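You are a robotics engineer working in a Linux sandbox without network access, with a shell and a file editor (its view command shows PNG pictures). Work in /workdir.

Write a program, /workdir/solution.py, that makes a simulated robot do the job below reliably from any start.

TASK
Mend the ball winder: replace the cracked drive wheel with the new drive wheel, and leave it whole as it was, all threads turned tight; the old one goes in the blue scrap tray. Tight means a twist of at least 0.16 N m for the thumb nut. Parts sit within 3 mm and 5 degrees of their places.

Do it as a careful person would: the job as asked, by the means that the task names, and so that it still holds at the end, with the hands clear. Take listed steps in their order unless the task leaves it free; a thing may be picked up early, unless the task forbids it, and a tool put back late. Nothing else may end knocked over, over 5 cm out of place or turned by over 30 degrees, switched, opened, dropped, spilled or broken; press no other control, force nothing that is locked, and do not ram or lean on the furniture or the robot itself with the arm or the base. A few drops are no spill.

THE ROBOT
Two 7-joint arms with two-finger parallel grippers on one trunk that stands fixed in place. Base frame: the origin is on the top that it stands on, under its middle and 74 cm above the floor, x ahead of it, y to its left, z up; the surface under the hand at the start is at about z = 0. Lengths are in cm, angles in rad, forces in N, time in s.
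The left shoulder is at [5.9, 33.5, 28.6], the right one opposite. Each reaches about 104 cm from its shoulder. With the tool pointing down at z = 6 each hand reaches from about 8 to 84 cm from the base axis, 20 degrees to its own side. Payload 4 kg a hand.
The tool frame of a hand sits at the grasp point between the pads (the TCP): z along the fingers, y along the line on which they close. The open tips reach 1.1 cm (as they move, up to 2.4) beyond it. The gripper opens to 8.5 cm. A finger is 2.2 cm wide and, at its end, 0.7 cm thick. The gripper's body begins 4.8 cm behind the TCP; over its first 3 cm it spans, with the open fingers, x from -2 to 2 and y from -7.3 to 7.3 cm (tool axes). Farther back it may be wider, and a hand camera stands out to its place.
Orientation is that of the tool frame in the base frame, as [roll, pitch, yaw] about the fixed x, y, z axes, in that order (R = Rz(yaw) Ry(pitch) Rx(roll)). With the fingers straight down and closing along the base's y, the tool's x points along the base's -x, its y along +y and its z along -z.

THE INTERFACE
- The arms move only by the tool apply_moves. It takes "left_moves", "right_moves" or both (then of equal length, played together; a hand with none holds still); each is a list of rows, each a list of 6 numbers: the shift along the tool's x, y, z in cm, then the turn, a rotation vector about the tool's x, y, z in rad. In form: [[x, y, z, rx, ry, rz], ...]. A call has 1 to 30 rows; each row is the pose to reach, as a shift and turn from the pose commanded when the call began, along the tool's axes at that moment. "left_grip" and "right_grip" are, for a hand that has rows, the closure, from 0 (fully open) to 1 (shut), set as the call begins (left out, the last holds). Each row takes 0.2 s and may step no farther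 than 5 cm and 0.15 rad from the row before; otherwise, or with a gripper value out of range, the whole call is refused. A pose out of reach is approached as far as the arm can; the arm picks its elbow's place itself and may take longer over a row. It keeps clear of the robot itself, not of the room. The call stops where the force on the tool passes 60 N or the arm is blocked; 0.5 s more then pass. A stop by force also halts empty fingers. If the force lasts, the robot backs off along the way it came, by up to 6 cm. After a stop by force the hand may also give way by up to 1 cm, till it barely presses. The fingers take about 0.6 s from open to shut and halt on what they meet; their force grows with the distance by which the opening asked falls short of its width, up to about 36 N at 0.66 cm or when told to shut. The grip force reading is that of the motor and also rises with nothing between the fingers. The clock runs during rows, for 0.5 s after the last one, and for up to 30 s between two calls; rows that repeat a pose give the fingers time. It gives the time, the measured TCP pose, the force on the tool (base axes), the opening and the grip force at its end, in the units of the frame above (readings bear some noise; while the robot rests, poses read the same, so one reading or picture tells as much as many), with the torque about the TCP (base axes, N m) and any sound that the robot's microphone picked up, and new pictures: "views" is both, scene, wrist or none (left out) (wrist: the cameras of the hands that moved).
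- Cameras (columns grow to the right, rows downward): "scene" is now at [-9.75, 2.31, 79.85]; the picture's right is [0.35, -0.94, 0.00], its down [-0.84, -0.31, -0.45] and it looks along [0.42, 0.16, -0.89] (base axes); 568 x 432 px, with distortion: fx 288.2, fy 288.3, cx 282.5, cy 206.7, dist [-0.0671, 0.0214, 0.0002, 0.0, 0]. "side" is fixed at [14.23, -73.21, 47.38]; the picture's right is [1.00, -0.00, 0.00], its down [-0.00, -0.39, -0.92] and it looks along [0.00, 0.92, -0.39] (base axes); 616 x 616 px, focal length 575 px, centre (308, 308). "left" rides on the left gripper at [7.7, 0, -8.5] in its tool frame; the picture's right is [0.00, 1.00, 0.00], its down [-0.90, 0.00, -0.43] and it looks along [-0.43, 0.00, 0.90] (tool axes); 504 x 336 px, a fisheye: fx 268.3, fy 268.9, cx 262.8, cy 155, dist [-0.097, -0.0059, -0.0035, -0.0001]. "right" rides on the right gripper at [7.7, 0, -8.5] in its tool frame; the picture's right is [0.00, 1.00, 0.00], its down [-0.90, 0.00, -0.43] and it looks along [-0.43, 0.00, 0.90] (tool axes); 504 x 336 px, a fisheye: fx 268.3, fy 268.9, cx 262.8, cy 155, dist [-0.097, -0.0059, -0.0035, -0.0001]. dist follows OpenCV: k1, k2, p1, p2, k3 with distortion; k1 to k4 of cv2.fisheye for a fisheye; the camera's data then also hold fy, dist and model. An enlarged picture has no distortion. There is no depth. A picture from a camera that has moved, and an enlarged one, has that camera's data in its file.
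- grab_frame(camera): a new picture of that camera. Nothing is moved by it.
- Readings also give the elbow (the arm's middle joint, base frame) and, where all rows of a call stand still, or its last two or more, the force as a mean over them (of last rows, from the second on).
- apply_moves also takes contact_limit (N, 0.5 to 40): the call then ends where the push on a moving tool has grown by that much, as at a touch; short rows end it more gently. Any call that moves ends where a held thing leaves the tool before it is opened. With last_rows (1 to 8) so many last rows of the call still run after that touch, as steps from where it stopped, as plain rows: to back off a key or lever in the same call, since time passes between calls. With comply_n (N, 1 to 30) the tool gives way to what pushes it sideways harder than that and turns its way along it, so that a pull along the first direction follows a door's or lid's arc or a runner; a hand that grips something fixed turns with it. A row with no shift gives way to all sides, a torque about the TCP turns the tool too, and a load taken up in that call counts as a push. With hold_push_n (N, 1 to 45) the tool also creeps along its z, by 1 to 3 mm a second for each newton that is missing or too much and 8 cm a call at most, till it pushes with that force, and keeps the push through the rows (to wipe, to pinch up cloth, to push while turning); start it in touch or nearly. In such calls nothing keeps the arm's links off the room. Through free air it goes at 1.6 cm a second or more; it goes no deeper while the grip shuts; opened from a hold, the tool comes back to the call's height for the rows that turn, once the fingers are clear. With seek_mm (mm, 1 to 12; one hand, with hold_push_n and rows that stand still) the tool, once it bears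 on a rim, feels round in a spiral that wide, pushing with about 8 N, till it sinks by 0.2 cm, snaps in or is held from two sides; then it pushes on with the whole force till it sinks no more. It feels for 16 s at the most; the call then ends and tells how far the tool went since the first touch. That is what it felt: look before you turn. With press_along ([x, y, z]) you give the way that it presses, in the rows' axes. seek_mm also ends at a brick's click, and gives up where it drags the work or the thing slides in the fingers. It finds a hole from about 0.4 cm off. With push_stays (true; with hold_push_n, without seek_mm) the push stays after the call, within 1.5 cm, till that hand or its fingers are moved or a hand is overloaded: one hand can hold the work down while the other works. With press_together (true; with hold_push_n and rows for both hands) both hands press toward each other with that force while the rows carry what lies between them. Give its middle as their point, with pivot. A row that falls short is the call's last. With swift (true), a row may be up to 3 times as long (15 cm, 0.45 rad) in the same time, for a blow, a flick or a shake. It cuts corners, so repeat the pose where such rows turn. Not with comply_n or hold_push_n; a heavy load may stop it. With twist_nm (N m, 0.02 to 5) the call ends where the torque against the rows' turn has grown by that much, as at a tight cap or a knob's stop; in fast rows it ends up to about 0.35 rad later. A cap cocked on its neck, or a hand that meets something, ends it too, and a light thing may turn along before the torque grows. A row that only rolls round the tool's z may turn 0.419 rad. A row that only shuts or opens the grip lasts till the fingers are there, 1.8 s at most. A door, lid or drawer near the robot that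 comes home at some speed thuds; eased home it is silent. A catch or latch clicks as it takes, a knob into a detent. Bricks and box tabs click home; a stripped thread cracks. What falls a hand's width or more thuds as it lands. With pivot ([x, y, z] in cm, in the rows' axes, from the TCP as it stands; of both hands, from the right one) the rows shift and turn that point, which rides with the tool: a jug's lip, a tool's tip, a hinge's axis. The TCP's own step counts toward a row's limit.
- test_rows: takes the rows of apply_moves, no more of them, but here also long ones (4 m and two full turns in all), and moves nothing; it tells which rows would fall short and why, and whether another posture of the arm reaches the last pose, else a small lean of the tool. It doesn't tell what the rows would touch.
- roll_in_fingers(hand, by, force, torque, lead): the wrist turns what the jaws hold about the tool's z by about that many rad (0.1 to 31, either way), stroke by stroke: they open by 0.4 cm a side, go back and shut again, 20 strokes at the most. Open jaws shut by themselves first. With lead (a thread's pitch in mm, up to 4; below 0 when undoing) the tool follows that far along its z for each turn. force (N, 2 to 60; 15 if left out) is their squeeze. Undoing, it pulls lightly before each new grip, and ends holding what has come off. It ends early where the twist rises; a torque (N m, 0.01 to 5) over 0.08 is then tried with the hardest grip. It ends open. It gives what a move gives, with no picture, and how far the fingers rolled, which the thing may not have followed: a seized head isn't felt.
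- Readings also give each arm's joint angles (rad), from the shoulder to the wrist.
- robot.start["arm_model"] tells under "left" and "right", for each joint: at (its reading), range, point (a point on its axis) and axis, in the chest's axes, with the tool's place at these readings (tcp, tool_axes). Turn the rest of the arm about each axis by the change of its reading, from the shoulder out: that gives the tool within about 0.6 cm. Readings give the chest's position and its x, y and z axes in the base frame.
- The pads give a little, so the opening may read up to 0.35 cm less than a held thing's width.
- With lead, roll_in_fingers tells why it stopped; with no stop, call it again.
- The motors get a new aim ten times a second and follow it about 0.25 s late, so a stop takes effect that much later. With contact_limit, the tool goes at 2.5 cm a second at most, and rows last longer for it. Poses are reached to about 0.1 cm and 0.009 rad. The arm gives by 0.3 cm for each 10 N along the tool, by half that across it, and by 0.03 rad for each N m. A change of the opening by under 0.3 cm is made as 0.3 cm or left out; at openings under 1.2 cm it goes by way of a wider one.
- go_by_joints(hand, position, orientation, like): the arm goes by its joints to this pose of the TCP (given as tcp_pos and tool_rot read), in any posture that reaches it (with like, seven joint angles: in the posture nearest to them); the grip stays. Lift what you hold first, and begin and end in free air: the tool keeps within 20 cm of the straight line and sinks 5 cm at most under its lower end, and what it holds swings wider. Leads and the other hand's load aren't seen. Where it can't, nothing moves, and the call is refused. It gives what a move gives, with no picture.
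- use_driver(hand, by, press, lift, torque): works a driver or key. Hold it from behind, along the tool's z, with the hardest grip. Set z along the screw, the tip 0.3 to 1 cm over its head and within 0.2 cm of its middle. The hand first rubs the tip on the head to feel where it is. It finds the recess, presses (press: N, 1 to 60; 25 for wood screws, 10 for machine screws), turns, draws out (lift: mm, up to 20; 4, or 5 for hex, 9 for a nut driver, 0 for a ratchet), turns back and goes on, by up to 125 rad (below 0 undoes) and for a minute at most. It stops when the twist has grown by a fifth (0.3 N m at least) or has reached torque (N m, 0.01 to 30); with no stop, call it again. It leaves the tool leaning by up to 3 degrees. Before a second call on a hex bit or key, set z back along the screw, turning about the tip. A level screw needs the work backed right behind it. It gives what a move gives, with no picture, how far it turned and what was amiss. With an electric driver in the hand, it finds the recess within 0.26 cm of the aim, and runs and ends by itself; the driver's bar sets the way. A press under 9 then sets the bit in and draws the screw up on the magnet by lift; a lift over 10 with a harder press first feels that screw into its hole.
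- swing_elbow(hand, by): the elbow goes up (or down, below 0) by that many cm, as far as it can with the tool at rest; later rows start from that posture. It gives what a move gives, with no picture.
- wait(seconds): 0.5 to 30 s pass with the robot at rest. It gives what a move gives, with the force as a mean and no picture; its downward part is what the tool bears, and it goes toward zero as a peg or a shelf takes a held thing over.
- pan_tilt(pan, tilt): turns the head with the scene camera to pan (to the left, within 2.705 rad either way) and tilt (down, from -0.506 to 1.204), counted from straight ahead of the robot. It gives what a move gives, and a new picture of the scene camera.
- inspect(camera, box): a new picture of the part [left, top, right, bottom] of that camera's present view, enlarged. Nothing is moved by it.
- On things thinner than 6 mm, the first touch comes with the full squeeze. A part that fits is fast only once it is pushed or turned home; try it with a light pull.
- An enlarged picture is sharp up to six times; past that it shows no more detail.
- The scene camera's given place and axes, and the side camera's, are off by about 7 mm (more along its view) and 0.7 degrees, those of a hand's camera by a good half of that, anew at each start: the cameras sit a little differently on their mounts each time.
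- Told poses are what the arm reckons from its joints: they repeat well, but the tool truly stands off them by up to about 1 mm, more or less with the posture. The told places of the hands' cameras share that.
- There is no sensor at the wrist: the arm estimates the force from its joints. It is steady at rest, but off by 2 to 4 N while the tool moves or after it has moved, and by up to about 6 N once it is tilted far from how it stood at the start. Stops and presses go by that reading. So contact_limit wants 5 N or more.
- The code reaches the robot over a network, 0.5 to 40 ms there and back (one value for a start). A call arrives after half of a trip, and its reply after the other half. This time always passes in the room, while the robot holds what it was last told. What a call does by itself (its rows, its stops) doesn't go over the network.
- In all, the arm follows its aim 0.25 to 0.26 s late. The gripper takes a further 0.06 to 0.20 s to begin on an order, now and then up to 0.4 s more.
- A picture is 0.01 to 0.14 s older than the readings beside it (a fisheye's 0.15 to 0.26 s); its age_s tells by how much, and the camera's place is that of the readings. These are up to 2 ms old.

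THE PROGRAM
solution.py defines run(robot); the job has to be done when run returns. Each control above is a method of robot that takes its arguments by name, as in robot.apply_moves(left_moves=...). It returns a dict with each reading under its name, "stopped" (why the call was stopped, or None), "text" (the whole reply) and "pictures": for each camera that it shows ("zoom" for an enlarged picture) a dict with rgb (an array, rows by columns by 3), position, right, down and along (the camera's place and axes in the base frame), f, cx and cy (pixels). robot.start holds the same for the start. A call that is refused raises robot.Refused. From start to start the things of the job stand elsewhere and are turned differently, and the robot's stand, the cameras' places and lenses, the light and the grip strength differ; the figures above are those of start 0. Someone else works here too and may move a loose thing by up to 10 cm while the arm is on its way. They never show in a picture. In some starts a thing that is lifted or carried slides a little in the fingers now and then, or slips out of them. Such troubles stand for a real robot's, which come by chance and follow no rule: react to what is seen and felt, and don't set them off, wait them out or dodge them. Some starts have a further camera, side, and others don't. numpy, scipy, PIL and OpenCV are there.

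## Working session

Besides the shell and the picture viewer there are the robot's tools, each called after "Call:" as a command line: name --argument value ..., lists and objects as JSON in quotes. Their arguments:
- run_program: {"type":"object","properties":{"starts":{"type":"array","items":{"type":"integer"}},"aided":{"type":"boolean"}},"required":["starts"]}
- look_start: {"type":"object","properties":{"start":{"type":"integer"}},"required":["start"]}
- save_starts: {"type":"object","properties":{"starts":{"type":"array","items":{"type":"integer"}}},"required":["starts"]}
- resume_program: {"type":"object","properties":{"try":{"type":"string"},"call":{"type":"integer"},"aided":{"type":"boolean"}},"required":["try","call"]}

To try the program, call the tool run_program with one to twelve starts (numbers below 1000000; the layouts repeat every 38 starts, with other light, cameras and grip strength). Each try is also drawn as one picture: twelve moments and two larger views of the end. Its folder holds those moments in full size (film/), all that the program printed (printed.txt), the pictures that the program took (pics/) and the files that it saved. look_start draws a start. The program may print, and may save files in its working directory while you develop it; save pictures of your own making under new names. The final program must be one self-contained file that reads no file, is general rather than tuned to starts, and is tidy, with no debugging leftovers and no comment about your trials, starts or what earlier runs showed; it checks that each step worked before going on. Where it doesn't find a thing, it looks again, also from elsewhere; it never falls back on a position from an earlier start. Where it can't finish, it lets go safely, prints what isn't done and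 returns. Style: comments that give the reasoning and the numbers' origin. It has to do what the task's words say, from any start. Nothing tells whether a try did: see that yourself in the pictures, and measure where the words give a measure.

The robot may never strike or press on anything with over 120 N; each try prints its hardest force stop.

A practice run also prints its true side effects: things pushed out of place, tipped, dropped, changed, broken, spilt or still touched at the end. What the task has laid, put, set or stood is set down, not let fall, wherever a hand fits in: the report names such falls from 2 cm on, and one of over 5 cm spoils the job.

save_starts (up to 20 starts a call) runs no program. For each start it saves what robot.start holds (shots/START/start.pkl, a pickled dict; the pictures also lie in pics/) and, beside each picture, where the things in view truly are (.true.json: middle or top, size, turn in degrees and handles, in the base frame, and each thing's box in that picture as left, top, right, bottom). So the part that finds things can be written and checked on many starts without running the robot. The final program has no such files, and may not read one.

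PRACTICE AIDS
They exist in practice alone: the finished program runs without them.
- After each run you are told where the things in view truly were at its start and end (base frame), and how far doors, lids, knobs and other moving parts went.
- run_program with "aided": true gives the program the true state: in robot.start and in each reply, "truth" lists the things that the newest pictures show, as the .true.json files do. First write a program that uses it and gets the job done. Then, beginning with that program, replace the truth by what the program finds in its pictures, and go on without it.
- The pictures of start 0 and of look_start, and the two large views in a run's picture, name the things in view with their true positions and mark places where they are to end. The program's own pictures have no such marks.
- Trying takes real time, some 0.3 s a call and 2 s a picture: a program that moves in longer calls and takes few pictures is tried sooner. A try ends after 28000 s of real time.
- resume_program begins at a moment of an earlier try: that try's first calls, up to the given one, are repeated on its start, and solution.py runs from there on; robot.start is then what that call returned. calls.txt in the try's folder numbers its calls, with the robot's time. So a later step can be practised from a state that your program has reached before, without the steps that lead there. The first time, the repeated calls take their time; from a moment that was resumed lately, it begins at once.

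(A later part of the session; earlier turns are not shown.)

Call:
run_program --starts '[162,163,164,165,167,168,169,170,209,194,191,192]' --aided true

```text
start 162: the program ran to its end; ended at 511 s after 362 calls; force stops 0; side effects: none; picture: runs/024_start162/film.png
truly, at the start (base frame, cm): ball winder base middle [26.2, -17.1, 6.9], turned -43.0 degrees; drive wheel middle [18.9, -40.6, 1.4], turned 50.0 degrees; crank middle [32.4, -22.8, 6.6], turned -43.0 degrees; collar middle [30.4, -21.0, 6.1], turned -43.0 degrees; thumb nut middle [30.4, -21.0, 7.2], turned -43.0 degrees; cracked drive wheel middle [30.4, -21.0, 4.2], turned -43.0 degrees; blue scrap tray top [20.2, 15.0, 0.4], turned -90.0 degrees; leaflet middle [51.0, -15.1, 13.3], turned -94.0 degrees; wound wool ball middle [46.5, -53.0, 3.2], turned 110.0 degrees; wound wool ball middle [28.5, -68.0, 3.2], turned 60.0 degrees; wound wool ball middle [46.5, 23.0, 3.2], turned -40.0 degrees; wound wool ball middle [55.5, -70.0, 3.2], turned 160.0 degrees
truly, at the end (base frame, cm): ball winder base middle [26.2, -17.1, 6.9], turned -43.0 degrees; drive wheel middle [30.4, -21.1, 4.2], turned 47.0 degrees; crank middle [32.3, -23.0, 6.6], turned -43.0 degrees; collar middle [30.5, -21.0, 6.1], turned -51.0 degrees; thumb nut middle [30.4, -21.0, 7.2], turned 25.0 degrees; cracked drive wheel middle [20.1, 15.1, 1.8], turned 0.0 degrees; blue scrap tray top [20.2, 15.0, 0.4], turned -90.0 degrees; wound wool ball middle [28.5, -68.0, 3.2], turned 60.0 degrees; wound wool ball middle [28.5, 38.0, 3.2], turned -90.0 degrees; wound wool ball middle [46.5, 23.0, 3.2], turned -40.0 degrees; wound wool ball middle [55.5, 40.0, 3.2], turned 10.0 degrees; wound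 wool ball middle [46.5, -53.0, 3.2], turned 110.0 degrees
The ball winder is mended.
calls 362 sim 511.4 real 600

start 163: the program ran to its end; ended at 547 s after 416 calls; force stops 0; side effects: none; picture: runs/024_start163/film.png
truly, at the start (base frame, cm): ball winder base middle [24.1, 1.0, 6.9], turned -118.0 degrees; drive wheel middle [28.1, -18.9, 1.4], turned 178.0 degrees; crank middle [20.1, -6.4, 6.6], turned -118.0 degrees; collar middle [21.4, -4.1, 6.1], turned -118.0 degrees; thumb nut middle [21.4, -4.1, 7.2], turned -118.0 degrees; cracked drive wheel middle [21.4, -4.1, 4.2], turned -118.0 degrees; blue scrap tray top [25.2, 40.0, 0.4], turned -90.0 degrees; leaflet middle [52.7, 5.5, 13.3], turned -80.0 degrees; wound wool ball middle [51.5, -28.0, 3.2], turned 110.0 degrees; scrap tray middle [25.2, 40.0, 1.0], turned -90.0 degrees; wound wool ball middle [51.5, 48.0, 3.2], turned -40.0 degrees
truly, at the end (base frame, cm): ball winder base middle [24.1, 0.8, 6.9], turned -118.0 degrees; drive wheel middle [21.4, -4.2, 4.2], turned 152.0 degrees; crank middle [20.2, -6.6, 6.6], turned -117.0 degrees; collar middle [21.4, -4.2, 6.1], turned 83.0 degrees; thumb nut middle [21.4, -4.2, 7.2], turned -70.0 degrees; cracked drive wheel middle [25.4, 40.0, 1.8], turned 16.0 degrees; blue scrap tray top [25.2, 40.0, 0.4], turned -90.0 degrees; wound wool ball middle [33.5, 63.0, 3.2], turned -90.0 degrees; wound wool ball middle [33.5, -43.0, 3.2], turned 60.0 degrees; scrap tray middle [25.2, 40.0, 1.0], turned -90.0 degrees; sealed dye tub middle [35.5, -85.0, 4.2], turned -110.0 degrees
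Trying again: the fingers have missed the collar.
The ball winder is mended.
calls 416 sim 546.8 real 648

start 164: the program ran to its end; ended at 539 s after 399 calls; force stops 0; side effects: none; picture: runs/024_start164/film.png
truly, at the start (base frame, cm): ball winder base middle [32.4, -23.8, 6.9], turned -57.0 degrees; drive wheel middle [23.8, -51.4, 1.4], turned 121.0 degrees; crank middle [37.0, -30.8, 6.6], turned -57.0 degrees; collar middle [35.6, -28.6, 6.1], turned -57.0 degrees; thumb nut middle [35.6, -28.6, 7.2], turned -57.0 degrees; cracked drive wheel middle [35.6, -28.6, 4.2], turned -57.0 degrees; blue scrap tray top [25.2, 15.0, 0.4], turned -90.0 degrees; wound wool ball middle [51.5, -53.0, 3.2], turned 110.0 degrees; wound wool ball middle [33.5, -68.0, 3.2], turned 60.0 degrees; wound wool ball middle [60.5, -70.0, 3.2], turned 160.0 degrees; leaflet middle [60.6, -19.4, 13.3], turned -90.0 degrees; wound wool ball middle [51.5, 23.0, 3.2], turned -40.0 degrees
truly, at the end (base frame, cm): ball winder base middle [32.4, -23.9, 6.9], turned -57.0 degrees; drive wheel middle [35.5, -28.6, 4.2], turned 123.0 degrees; crank middle [36.8, -30.8, 6.6], turned -57.0 degrees; collar middle [35.5, -28.7, 6.1], turned -19.0 degrees; thumb nut middle [35.5, -28.7, 7.2], turned 113.0 degrees; cracked drive wheel middle [25.4, 15.1, 1.8], turned 0.0 degrees; blue scrap tray top [25.2, 15.0, 0.4], turned -90.0 degrees; wound wool ball middle [33.5, 38.0, 3.2], turned -90.0 degrees; wound wool ball middle [33.5, -68.0, 3.2], turned 60.0 degrees; wound wool ball middle [51.5, 23.0, 3.2], turned -40.0 degrees; wound wool ball middle [60.5, 40.0, 3.2], turned 10.0 degrees; scrap tray middle [25.2, 15.0, 1.0], turned -90.0 degrees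; wound wool ball middle [51.5, -53.0, 3.2], turned 110.0 degrees
The ball winder is mended.
calls 399 sim 539.0 real 621

start 165: the program ran to its end; ended at 514 s after 379 calls; force stops 0; side effects: none; picture: runs/024_start165/film.png
truly, at the start (base frame, cm): ball winder base middle [26.2, -13.4, 6.9], turned -44.0 degrees; drive wheel middle [30.5, -37.7, 1.4], turned -117.0 degrees; crank middle [32.2, -19.2, 6.6], turned -44.0 degrees; collar middle [30.3, -17.4, 6.1], turned -44.0 degrees; thumb nut middle [30.3, -17.4, 7.2], turned -44.0 degrees; cracked drive wheel middle [30.3, -17.4, 4.2], turned -44.0 degrees; blue scrap tray top [25.2, 10.0, 0.4], turned -90.0 degrees; wound wool ball middle [51.5, -58.0, 3.2], turned 110.0 degrees; leaflet middle [55.4, -19.6, 13.3], turned -80.0 degrees; wound wool ball middle [33.5, -73.0, 3.2], turned 60.0 degrees; wound wool ball middle [51.5, 18.0, 3.2], turned -40.0 degrees; wound wool ball middle [60.5, -75.0, 3.2], turned 160.0 degrees; scrap tray middle [25.2, 10.0, 1.0], turned -90.0 degrees
truly, at the end (base frame, cm): ball winder base middle [26.2, -13.4, 6.9], turned -44.0 degrees; drive wheel middle [30.3, -17.5, 4.2], turned -134.0 degrees; crank middle [32.1, -19.3, 6.6], turned -45.0 degrees; collar middle [30.2, -17.4, 6.1], turned -81.0 degrees; thumb nut middle [30.3, -17.4, 7.2], turned 175.0 degrees; cracked drive wheel middle [25.3, 9.9, 1.8], turned -44.0 degrees; blue scrap tray top [25.2, 10.0, 0.4], turned -90.0 degrees; wound wool ball middle [33.5, 33.0, 3.2], turned -90.0 degrees; wound wool ball middle [33.5, -73.0, 3.2], turned 60.0 degrees; wound wool ball middle [51.5, 18.0, 3.2], turned -40.0 degrees; wound wool ball middle [60.5, 35.0, 3.2],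 turned 10.0 degrees; wound wool ball middle [51.5, -58.0, 3.2], turned 110.0 degrees
The ball winder is mended.
calls 379 sim 513.8 real 614

start 167: the program ran to its end; ended at 603 s after 461 calls; force stops 0; side effects: none; picture: runs/024_start167/film.png
truly, at the start (base frame, cm): ball winder base middle [18.6, 0.8, 6.9], turned -121.0 degrees; drive wheel middle [32.0, -28.6, 1.4], turned 122.0 degrees; crank middle [14.2, -6.4, 6.6], turned -121.0 degrees; collar middle [15.6, -4.1, 6.1], turned -121.0 degrees; thumb nut middle [15.6, -4.1, 7.2], turned -121.0 degrees; cracked drive wheel middle [15.6, -4.1, 4.2], turned -121.0 degrees; blue scrap tray top [25.2, 25.0, 0.4], turned -90.0 degrees; leaflet middle [55.2, 1.8, 13.3], turned -94.0 degrees; scrap tray middle [25.2, 25.0, 1.0], turned -90.0 degrees; wound wool ball middle [51.5, -43.0, 3.2], turned 110.0 degrees; wound wool ball middle [51.5, 33.0, 3.2], turned -40.0 degrees
truly, at the end (base frame, cm): ball winder base middle [18.5, 0.7, 6.9], turned -122.0 degrees; drive wheel middle [15.5, -4.2, 4.2], turned 58.0 degrees; crank middle [14.1, -6.5, 6.6], turned -121.0 degrees; collar middle [15.5, -4.2, 6.1], turned -140.0 degrees; thumb nut middle [15.5, -4.2, 7.2], turned -85.0 degrees; cracked drive wheel middle [25.1, 25.1, 1.8], turned -120.0 degrees; blue scrap tray top [25.2, 25.0, 0.4], turned -90.0 degrees; wound wool ball middle [33.5, -58.0, 3.2], turned 60.0 degrees; wound wool ball middle [33.5, 48.0, 3.2], turned -90.0 degrees; wound wool ball middle [51.5, 33.0, 3.2], turned -40.0 degrees; wound wool ball middle [51.5, -43.0, 3.2], turned 110.0 degrees; wound wool ball middle [60.5, 50.0, 3.2], turned 10.0 degrees; scrap tray middle [25.2, 25.0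, 1.0], turned -90.0 degrees
Trying again: the crank has slipped out of the fingers.
The ball winder is mended.
calls 461 sim 603.3 real 669

start 168: the program ran to its end; ended at 512 s after 389 calls; force stops 0; side effects: none; picture: runs/024_start168/film.png
truly, at the start (base frame, cm): ball winder base middle [29.9, 27.2, 6.9], turned -74.0 degrees; drive wheel middle [8.2, 11.7, 1.4], turned -11.0 degrees; crank middle [32.1, 19.1, 6.6], turned -74.0 degrees; collar middle [31.4, 21.7, 6.1], turned -74.0 degrees; thumb nut middle [31.4, 21.7, 7.2], turned -74.0 degrees; cracked drive wheel middle [31.4, 21.7, 4.2], turned -74.0 degrees; blue scrap tray top [25.2, 50.0, 0.4], turned -90.0 degrees; wound wool ball middle [51.5, 58.0, 3.2], turned -40.0 degrees; scrap tray middle [25.2, 50.0, 1.0], turned -90.0 degrees; leaflet middle [56.6, 20.0, 13.3], turned -101.0 degrees; wound wool ball middle [51.5, -18.0, 3.2], turned 110.0 degrees; wound wool ball middle [33.5, 73.0, 3.2], turned -90.0 degrees; wound wool ball middle [60.5, 75.0, 3.2], turned 10.0 degrees; wound wool ball middle [33.5, -33.0, 3.2], turned 60.0 degrees
truly, at the end (base frame, cm): ball winder base middle [29.9, 27.2, 6.9], turned -74.0 degrees; drive wheel middle [31.4, 21.7, 4.2], turned -164.0 degrees; crank middle [32.2, 19.2, 6.6], turned -74.0 degrees; collar middle [31.4, 21.7, 6.1], turned -70.0 degrees; thumb nut middle [31.4, 21.6, 7.2], turned -34.0 degrees; cracked drive wheel middle [25.3, 50.1, 1.8], turned 30.0 degrees; blue scrap tray top [25.2, 50.0, 0.4], turned -90.0 degrees; wound wool ball middle [33.5, -33.0, 3.2], turned 60.0 degrees; scrap tray middle [25.2, 50.0, 1.0], turned -90.0 degrees; wound wool ball middle [33.5, 73.0, 3.2], turned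 -90.0 degrees; wound wool ball middle [51.5, -18.0, 3.2], turned 110.0 degrees; wound wool ball middle [60.5, -35.0, 3.2], turned 160.0 degrees; wound wool ball middle [51.5, 58.0, 3.2], turned -40.0 degrees
The ball winder is mended.
calls 389 sim 512.0 real 607

start 169: the program ran to its end; ended at 499 s after 366 calls; force stops 0; side effects: none; picture: runs/024_start169/film.png
truly, at the start (base frame, cm): ball winder base middle [21.8, 9.0, 6.9], turned -15.0 degrees; drive wheel middle [17.3, -10.2, 1.4], turned 147.0 degrees; crank middle [30.0, 6.9, 6.6], turned -15.0 degrees; collar middle [27.4, 7.6, 6.1], turned -15.0 degrees; thumb nut middle [27.4, 7.6, 7.2], turned -15.0 degrees; cracked drive wheel middle [27.4, 7.6, 4.2], turned -15.0 degrees; blue scrap tray top [25.2, 40.0, 0.4], turned -90.0 degrees; wound wool ball middle [51.5, 48.0, 3.2], turned -40.0 degrees; leaflet middle [58.7, 15.9, 13.3], turned -84.0 degrees; wound wool ball middle [33.5, 63.0, 3.2], turned -90.0 degrees; wound wool ball middle [51.5, -28.0, 3.2], turned 110.0 degrees; wound wool ball middle [60.5, 65.0, 3.2], turned 10.0 degrees; scrap tray middle [25.2, 40.0, 1.0], turned -90.0 degrees
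truly, at the end (base frame, cm): ball winder base middle [21.9, 9.1, 6.9], turned -15.0 degrees; drive wheel middle [27.4, 7.6, 4.2], turned 166.0 degrees; crank middle [30.0, 7.0, 6.6], turned -14.0 degrees; collar middle [27.4, 7.6, 6.1], turned -50.0 degrees; thumb nut middle [27.5, 7.6, 7.2], turned 3.0 degrees; cracked drive wheel middle [25.3, 40.1, 1.8], turned -91.0 degrees; blue scrap tray top [25.2, 40.0, 0.4], turned -90.0 degrees; wound wool ball middle [33.5, -43.0, 3.2], turned 60.0 degrees; wound wool ball middle [33.5, 63.0, 3.2], turned -90.0 degrees; wound wool ball middle [51.5, -28.0, 3.2], turned 110.0 degrees; scrap tray middle [25.2, 40.0, 1.0], turned -90.0 degrees; wound wool ball middle [60.5, -45.0, 3.2], turned 160.0 degrees; wound wool ball middle [51.5, 48.0, 3.2], turned -40.0 degrees
The ball winder is mended.
calls 366 sim 498.9 real 597

start 170: the program ran to its end; ended at 514 s after 369 calls; force stops 0; side effects: none; picture: runs/024_start170/film.png
truly, at the start (base frame, cm): ball winder base middle [19.9, -16.7, 6.9], turned -90.0 degrees; drive wheel middle [30.9, -42.5, 1.4], turned -148.0 degrees; crank middle [19.9, -25.1, 6.6], turned -90.0 degrees; collar middle [19.9, -22.4, 6.1], turned -90.0 degrees; thumb nut middle [19.9, -22.4, 7.2], turned -90.0 degrees; cracked drive wheel middle [19.9, -22.4, 4.2], turned -90.0 degrees; blue scrap tray top [25.2, 15.0, 0.4], turned -90.0 degrees; wound wool ball middle [51.5, -53.0, 3.2], turned 110.0 degrees; leaflet middle [56.7, -16.6, 13.3], turned -101.0 degrees; wound wool ball middle [33.5, -68.0, 3.2], turned 60.0 degrees; wound wool ball middle [60.5, -70.0, 3.2], turned 160.0 degrees; wound wool ball middle [51.5, 23.0, 3.2], turned -40.0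 degrees
truly, at the end (base frame, cm): ball winder base middle [19.9, -16.7, 6.9], turned -90.0 degrees; drive wheel middle [19.9, -22.4, 4.2], turned 91.0 degrees; crank middle [19.9, -25.0, 6.6], turned -89.0 degrees; collar middle [19.9, -22.4, 6.1], turned -132.0 degrees; thumb nut middle [19.9, -22.4, 7.2], turned -21.0 degrees; cracked drive wheel middle [25.3, 15.0, 1.8], turned -135.0 degrees; blue scrap tray top [25.2, 15.0, 0.4], turned -90.0 degrees; wound wool ball middle [33.5, 38.0, 3.2], turned -90.0 degrees; wound wool ball middle [33.5, -68.0, 3.2], turned 60.0 degrees; wound wool ball middle [51.5, 23.0, 3.2], turned -40.0 degrees; wound wool ball middle [60.5, 40.0, 3.2], turned 10.0 degrees; scrap tray middle [25.2, 15.0, 1.0], turned -90.0 degrees; wound wool ball middle [51.5, -53.0, 3.2], turned 110.0 degrees
The ball winder is mended.
calls 369 sim 514.0 real 595

start 209: the program ran to its end; ended at 528 s after 379 calls; force stops 0; side effects: none; picture: runs/024_start209/film.png
truly, at the start (base frame, cm): ball winder base middle [19.8, 2.4, 6.9], turned -149.0 degrees; drive wheel middle [8.7, -19.7, 1.4], turned 177.0 degrees; crank middle [12.6, -1.9, 6.6], turned -149.0 degrees; collar middle [14.9, -0.6, 6.1], turned -149.0 degrees; thumb nut middle [14.9, -0.6, 7.2], turned -149.0 degrees; cracked drive wheel middle [14.9, -0.6, 4.2], turned -149.0 degrees; blue scrap tray top [25.2, 30.0, 0.4], turned -90.0 degrees; wound wool ball middle [51.5, 38.0, 3.2], turned -40.0 degrees; leaflet middle [54.6, -2.6, 13.3], turned -82.0 degrees; scrap tray middle [25.2, 30.0, 1.0], turned -90.0 degrees; wound wool ball middle [33.5, 53.0, 3.2], turned -90.0 degrees; wound wool ball middle [60.5, 55.0, 3.2], turned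 10.0 degrees
truly, at the end (base frame, cm): ball winder base middle [19.7, 2.4, 6.9], turned -150.0 degrees; drive wheel middle [14.7, -0.5, 4.2], turned 121.0 degrees; crank middle [12.4, -1.9, 6.6], turned -149.0 degrees; collar middle [14.7, -0.5, 6.1], turned 144.0 degrees; thumb nut middle [14.7, -0.5, 7.2], turned -157.0 degrees; cracked drive wheel middle [25.1, 30.2, 1.8], turned -150.0 degrees; blue scrap tray top [25.2, 30.0, 0.4], turned -90.0 degrees; wound wool ball middle [33.5, 53.0, 3.2], turned -90.0 degrees; wound wool ball middle [33.5, -53.0, 3.2], turned 60.0 degrees; wound wool ball middle [51.5, 38.0, 3.2], turned -40.0 degrees; scrap tray middle [25.2, 30.0, 1.0], turned -90.0 degrees; wound wool ball middle [60.5, 55.0, 3.2], turned 10.0 degrees
The ball winder is mended.
calls 379 sim 527.7 real 592

start 194: the program ran to its end; ended at 538 s after 405 calls; force stops 0; side effects: none; picture: runs/024_start194/film.png
truly, at the start (base frame, cm): ball winder base middle [26.8, -0.3, 6.9], turned -141.0 degrees; drive wheel middle [19.8, -26.9, 1.4], turned -101.0 degrees; crank middle [20.2, -5.5, 6.6], turned -141.0 degrees; collar middle [22.3, -3.9, 6.1], turned -141.0 degrees; thumb nut middle [22.3, -3.9, 7.2], turned -141.0 degrees; cracked drive wheel middle [22.3, -3.9, 4.2], turned -141.0 degrees; blue scrap tray top [25.2, 30.0, 0.4], turned -90.0 degrees; wound wool ball middle [51.5, -38.0, 3.2], turned 110.0 degrees; leaflet middle [59.7, -7.1, 13.3], turned -90.0 degrees; wound wool ball middle [51.5, 38.0, 3.2], turned -40.0 degrees; scrap tray middle [25.2, 30.0, 1.0], turned -90.0 degrees; wound wool ball middle [33.5, -53.0, 3.2], turned 60.0 degrees; wound wool ball middle [60.5, -55.0, 3.2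], turned 160.0 degrees
truly, at the end (base frame, cm): ball winder base middle [26.7, -0.2, 6.9], turned -142.0 degrees; drive wheel middle [22.1, -3.7, 4.2], turned 127.0 degrees; crank middle [20.0, -5.3, 6.6], turned -142.0 degrees; collar middle [22.2, -3.6, 6.1], turned 179.0 degrees; thumb nut middle [22.1, -3.7, 7.2], turned 126.0 degrees; cracked drive wheel middle [25.1, 30.1, 1.8], turned -135.0 degrees; blue scrap tray top [25.2, 30.0, 0.4], turned -90.0 degrees; wound wool ball middle [33.5, 53.0, 3.2], turned -90.0 degrees; wound wool ball middle [33.5, -53.0, 3.2], turned 60.0 degrees; wound wool ball middle [51.5, 38.0, 3.2], turned -40.0 degrees; wound wool ball middle [51.5, -38.0, 3.2], turned 110.0 degrees; scrap tray middle [25.2, 30.0, 1.0], turned -90.0 degrees; wound wool ball middle [60.5, 55.0, 3.2], turned 10.0 degrees; wound wool ball middle [60.5, -55.0, 3.2], turned 160.0 degrees
Trying again: the collar has slipped out of the fingers.
The ball winder is mended.
calls 405 sim 537.9 real 618

start 191: the program ran to its end; ended at 502 s after 373 calls; force stops 0; side effects: none; picture: runs/024_start191/film.png
truly, at the start (base frame, cm): ball winder base middle [19.4, 1.9, 6.9], turned -138.0 degrees; drive wheel middle [19.9, -18.4, 1.4], turned -115.0 degrees; crank middle [13.2, -3.7, 6.6], turned -138.0 degrees; collar middle [15.1, -1.9, 6.1], turned -138.0 degrees; thumb nut middle [15.1, -1.9, 7.2], turned -138.0 degrees; cracked drive wheel middle [15.1, -1.9, 4.2], turned -138.0 degrees; blue scrap tray top [20.2, 25.0, 0.4], turned -90.0 degrees; leaflet middle [49.7, -6.6, 13.3], turned -72.0 degrees; wound wool ball middle [46.5, 33.0, 3.2], turned -40.0 degrees; scrap tray middle [20.2, 25.0, 1.0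], turned -90.0 degrees
truly, at the end (base frame, cm): ball winder base middle [19.2, 1.9, 6.9], turned -139.0 degrees; drive wheel middle [14.9, -1.9, 4.2], turned -138.0 degrees; crank middle [12.9, -3.6, 6.6], turned -138.0 degrees; collar middle [14.9, -1.9, 6.1], turned -56.0 degrees; thumb nut middle [14.9, -1.9, 7.2], turned -116.0 degrees; cracked drive wheel middle [20.4, 24.9, 1.8], turned 75.0 degrees; blue scrap tray top [20.2, 25.0, 0.4], turned -90.0 degrees; wound wool ball middle [28.5, -58.0, 3.2], turned 60.0 degrees; wound wool ball middle [28.5, 48.0, 3.2], turned -90.0 degrees; wound wool ball middle [46.5, 33.0, 3.2], turned -40.0 degrees; wound wool ball middle [55.5, 50.0, 3.2], turned 10.0 degrees; wound wool ball middle [46.5, -43.0, 3.2], turned 110.0 degrees; wound wool ball middle [55.5, -60.0, 3.2], turned 160.0 degrees; scrap tray middle [20.2, 25.0, 1.0], turned -90.0 degrees
The ball winder is mended.
calls 373 sim 502.5 real 597

start 192: the program ran to its end; ended at 496 s after 360 calls; force stops 0; side effects: none; picture: runs/024_start192/film.png
truly, at the start (base frame, cm): ball winder base middle [23.9, -20.8, 6.9], turned -170.0 degrees; drive wheel middle [22.7, -35.8, 1.4], turned 71.0 degrees; crank middle [15.6, -22.3, 6.6], turned -170.0 degrees; collar middle [18.2, -21.8, 6.1], turned -170.0 degrees; thumb nut middle [18.2, -21.8, 7.2], turned -170.0 degrees; cracked drive wheel middle [18.2, -21.8, 4.2], turned -170.0 degrees; blue scrap tray top [20.2, 5.0, 0.4], turned -90.0 degrees; leaflet middle [50.2, -20.7, 13.3], turned -97.0 degrees; wound wool ball middle [46.5, -63.0, 3.2], turned 110.0 degrees; wound wool ball middle [46.5, 13.0, 3.2], turned -40.0 degrees; wound wool ball middle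 [28.5, -78.0, 3.2], turned 60.0 degrees
truly, at the end (base frame, cm): ball winder base middle [23.8, -20.7, 6.9], turned -170.0 degrees; drive wheel middle [18.2, -21.7, 4.2], turned 100.0 degrees; crank middle [15.6, -22.2, 6.6], turned -170.0 degrees; collar middle [18.2, -21.7, 6.1], turned 167.0 degrees; thumb nut middle [18.2, -21.8, 7.2], turned 177.0 degrees; cracked drive wheel middle [20.3, 5.0, 1.8], turned -45.0 degrees; blue scrap tray top [20.2, 5.0, 0.4], turned -90.0 degrees; wound wool ball middle [28.5, 28.0, 3.2], turned -90.0 degrees; wound wool ball middle [55.5, 30.0, 3.2], turned 10.0 degrees; wound wool ball middle [28.5, -78.0, 3.2], turned 60.0 degrees; wound wool ball middle [46.5, 13.0, 3.2], turned -40.0 degrees; wound wool ball middle [46.5, -63.0, 3.2], turned 110.0 degrees
The ball winder is mended.
calls 360 sim 495.5 real 573
```

```bash
cd /workdir; grep -h "slide_on" runs/024*/log.txt | cut -c1-100 | awk '{print $5,$(NF)}' | sort -n | tr '\n' ';'; echo; grep -c "it sank" runs/024*/log.txt | tr '\n' ' '; echo; for f in runs/024*/log.txt; do echo $f $(grep twist_borne $f | awk '{print $3}' | tr '\n' ' '); awk '/===== scrap/,/===== put_on new/' $f | grep "match scrap" | tail -2 | cut -c1-130; done; awk '/===== put_on collar/,/===== put_on thumb/' runs/024_start163/log.txt | grep -v fit_load | cut -c1-150
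```

```text
2.73 1.4];2.78 0.0];2.78 0.3];2.79 -1.2];2.79 0.8];2.79 0.9];2.80 0.6];2.80 1.2];2.81 0.4];2.81 1.7];2.82 -0.2];2.82 1.4];4.18 1.5];4.19 -0.6];4.19 0.3];4.19 1.1];4.19 1.9];4.20 -1.6];4.20 0.1];4.20 1.6];4.20 1.7];4.21 1.4];4.21 1.7];4.24 1.0];5.53 1.7];5.55 -1.1];5.57 0.3];5.57 1.9];5.58 0.1];5.58 1.2];5.58 1.3];5.58 1.7];5.58 2.5];5.60 0.9];5.60 1.6];5.62 2.1];7.24 1.1];7.24 2.6];7.26 -1.6];7.27 0.4];7.27 0.5];7.27 0.7];7.27 1.1];7.28 0.5];7.28 0.8];7.28 1.0];7.29 0.8];7.30 -0.3];
runs/024_start162/log.txt:1 runs/024_start163/log.txt:2 runs/024_start164/log.txt:1 runs/024_start165/log.txt:1 runs/024_start167/log.txt:1 runs/024_start168/log.txt:0 runs/024_start169/log.txt:0 runs/024_start170/log.txt:1 runs/024_start191/log.txt:1 runs/024_start192/log.txt:1 runs/024_start194/log.txt:1 runs/024_start209/log.txt:0 
runs/024_start162/log.txt 0.03 0.73
[168] match scrap tray (20.23 15.16 0.00 | -0.0 tilt 0.0) share 0.97 col 0.78 moved 0.78 true (20.20 15.00 0.4 | -90 )
[177] match scrap tray (20.22 15.14 0.00 | -0.1 tilt 0.0) share 0.97 col 0.33 moved 0.02 true (20.20 15.00 0.4 | -90 )
runs/024_start163/log.txt -0.01 0.08 0.57
[169] match scrap tray (25.51 40.03 0.00 | -179.8 tilt 0.0) share 0.94 col 0.77 moved 0.49 true (25.20 40.00 0.4 | -90 )
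[178] match scrap tray (25.44 40.06 0.00 | -180.0 tilt 0.0) share 0.97 col 0.37 moved 0.08 true (25.20 40.00 0.4 | -90 )
runs/024_start164/log.txt 0.00 0.03 0.02 -0.01 -0.07 0.01 0.60
[177] match scrap tray (25.37 14.99 0.00 | 89.9 tilt 0.0) share 0.96 col 0.83 moved 0.85 true (25.20 15.00 0.4 | -90 )
[186] match scrap tray (25.37 15.00 0.00 | 90.1 tilt 0.0) share 0.97 col 0.39 moved 0.01 true (25.20 15.00 0.4 | -90 )
runs/024_start165/log.txt 0.03 0.22 0.22 0.29
[164] match scrap tray (25.29 9.92 0.00 | 0.2 tilt 0.0) share 0.96 col 0.86 moved 1.01 true (25.20 10.00 0.4 | -90 )
[173] match scrap tray (25.33 9.96 0.00 | 0.1 tilt 0.0) share 0.97 col 0.32 moved 0.06 true (25.20 10.00 0.4 | -90 )
runs/024_start167/log.txt -0.01 -0.02 0.67
[247] match scrap tray (25.12 24.99 0.00 | 89.7 tilt 0.0) share 0.97 col 0.79 moved 1.43 true (25.20 25.00 0.4 | -90 )
[256] match scrap tray (25.16 25.01 0.00 | 89.9 tilt 0.0) share 0.97 col 0.37 moved 0.04 true (25.20 25.00 0.4 | -90 )
runs/024_start168/log.txt -0.02 0.03 0.12 0.25 0.33
[167] match scrap tray (25.34 50.11 0.00 | 89.9 tilt 0.0) share 0.98 col 0.81 moved 0.23 true (25.20 50.00 0.4 | -90 )
[176] match scrap tray (25.35 50.11 0.00 | 89.9 tilt 0.0) share 0.98 col 0.32 moved 0.01 true (25.20 50.00 0.4 | -90 )
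runs/024_start169/log.txt 0.02 0.00 0.49
[159] match scrap tray (25.25 40.09 0.00 | -0.2 tilt 0.0) share 0.97 col 0.62 moved 0.67 true (25.20 40.00 0.4 | -90 )
[166] match scrap tray (25.23 40.10 0.00 | -0.3 tilt 0.0) share 0.98 col 0.38 moved 0.02 true (25.20 40.00 0.4 | -90 )
runs/024_start170/log.txt 0.09 0.01 0.03 0.29
[164] match scrap tray (25.33 14.92 0.00 | 90.0 tilt 0.0) share 0.97 col 0.87 moved 1.45 true (25.20 15.00 0.4 | -90 )
[173] match scrap tray (25.35 14.92 0.00 | 90.1 tilt 0.0) share 0.97 col 0.37 moved 0.03 true (25.20 15.00 0.4 | -90 )
runs/024_start191/log.txt -0.02 0.02 0.05 0.62
[162] match scrap tray (20.34 24.99 0.00 | 90.0 tilt 0.0) share 0.97 col 0.90 moved 1.10 true (20.20 25.00 0.4 | -90 )
[171] match scrap tray (20.31 25.01 0.00 | 90.1 tilt 0.0) share 0.97 col 0.42 moved 0.04 true (20.20 25.00 0.4 | -90 )
runs/024_start192/log.txt 0.02 0.60
[159] match scrap tray (20.28 5.08 0.00 | 90.0 tilt 0.0) share 0.97 col 0.78 moved 0.26 true (20.20 5.00 0.4 | -90 )
[168] match scrap tray (20.29 5.09 0.00 | 89.8 tilt 0.0) share 0.98 col 0.32 moved 0.02 true (20.20 5.00 0.4 | -90 )
runs/024_start194/log.txt 0.00 0.29
[173] match scrap tray (25.19 30.09 0.00 | 0.1 tilt 0.0) share 0.97 col 0.88 moved 1.24 true (25.20 30.00 0.4 | -90 )
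[182] match scrap tray (25.23 30.15 0.00 | -0.0 tilt 0.0) share 0.97 col 0.34 moved 0.07 true (25.20 30.00 0.4 | -90 )
runs/024_start209/log.txt -0.01 -0.03 0.77
[176] match scrap tray (25.18 30.14 0.00 | -0.0 tilt 0.0) share 0.95 col 0.58 moved 1.54 true (25.20 30.00 0.4 | -90 )
[185] match scrap tray (25.19 30.22 -0.00 | 90.0 tilt 0.0) share 0.97 col 0.37 moved 0.09 true (25.20 30.00 0.4 | -90 )
[240] ===== put_on collar
[241] choose collar left lean 0.00 0.00 to (21.40 -4.21 5.60 | -28.0 tilt 0.0)
[245] match collar (10.02 -13.06 -0.00 | -163.7 tilt 0.0) share 0.94 col 0.98 moved 0.04 true (10.00 -13.00 0.5 | -174 0)
[253] TROUBLE: the fingers have missed the collar
[256] choose collar left lean 0.00 0.00 to (21.40 -4.21 5.60 | -28.0 tilt 0.0)
[260] match collar (9.78 -13.07 -0.00 | -163.6 tilt 0.0) share 0.10 col 0.10 moved 0.24 true (15.20 -13.20 0.5 | -175 0)
[260] match collar (9.27 -13.38 -0.00 | -163.5 tilt 0.0) share 0.13 col 0.10 moved 0.59 true (15.20 -13.20 0.5 | -175 0)
[268] fallen collar r16 2.12/0.62 (15.22 -13.27 -0.03 | 15.3 tilt 0.0) 1.74/0.45 (-2.63 -3.30 1.30 | -102.5 tilt 92.8) true (15.20 -13.20 0.5 | -175 0
[277] fallen collar r2 2.37/0.95 (15.20 -13.25 -0.04 | -8.9 tilt 0.0) 2.36/0.95 (15.20 -13.25 -0.04 | 15.5 tilt 0.0) true (15.20 -13.20 0.5 | -175 0)
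[278] choose collar left lean 0.15 0.15 to (21.40 -4.21 5.60 | 17.0 tilt 0.0)
[282] match collar (15.21 -13.23 0.00 | -7.6 tilt 0.0) share 0.96 col 1.00 moved 0.02 true (15.20 -13.20 0.5 | -175 0)
[290] grasp gap 2.45
[291] note_hold collar (-0.00 0.00 -0.03 | 0.5 -0.8 0.0)
[297] match ball winder (21.43 -4.20 -0.00 | -118.1 tilt 0.0) share 0.72 col 0.73 moved 0.03 true (21.38 -4.22 6.9 | -118 0)
[299]    apply_moves stopped: stopped in row 12 (left hand): the force on the tool changed by as much as was asked; the commanded pose now lies on the
[300]    apply_moves stopped: stopped in row 5 (left hand): it sank and bears again, or is held from two sides; the commanded pose is now the measured
[300] slide_on (21.38 -4.29 5.57 | -103.9 tilt 0.4) [0.0, 0.4, 0.3]
[304] match ball winder (21.40 -4.24 0.00 | -118.2 tilt 0.0) share 0.74 col 0.75 moved 0.05 true (21.38 -4.22 6.9 | -118 0)
[304] seated crank (0.00 0.00 4.20 | 0.7 tilt 0.0) true (21.40 -4.14 6.6 | -117 0)
[304] seated collar (0.00 0.00 5.60 | 14.3 tilt 0.0) true (21.30 -4.20 6.1 | 83 0)
[304] ===== put_on thumb nut
```

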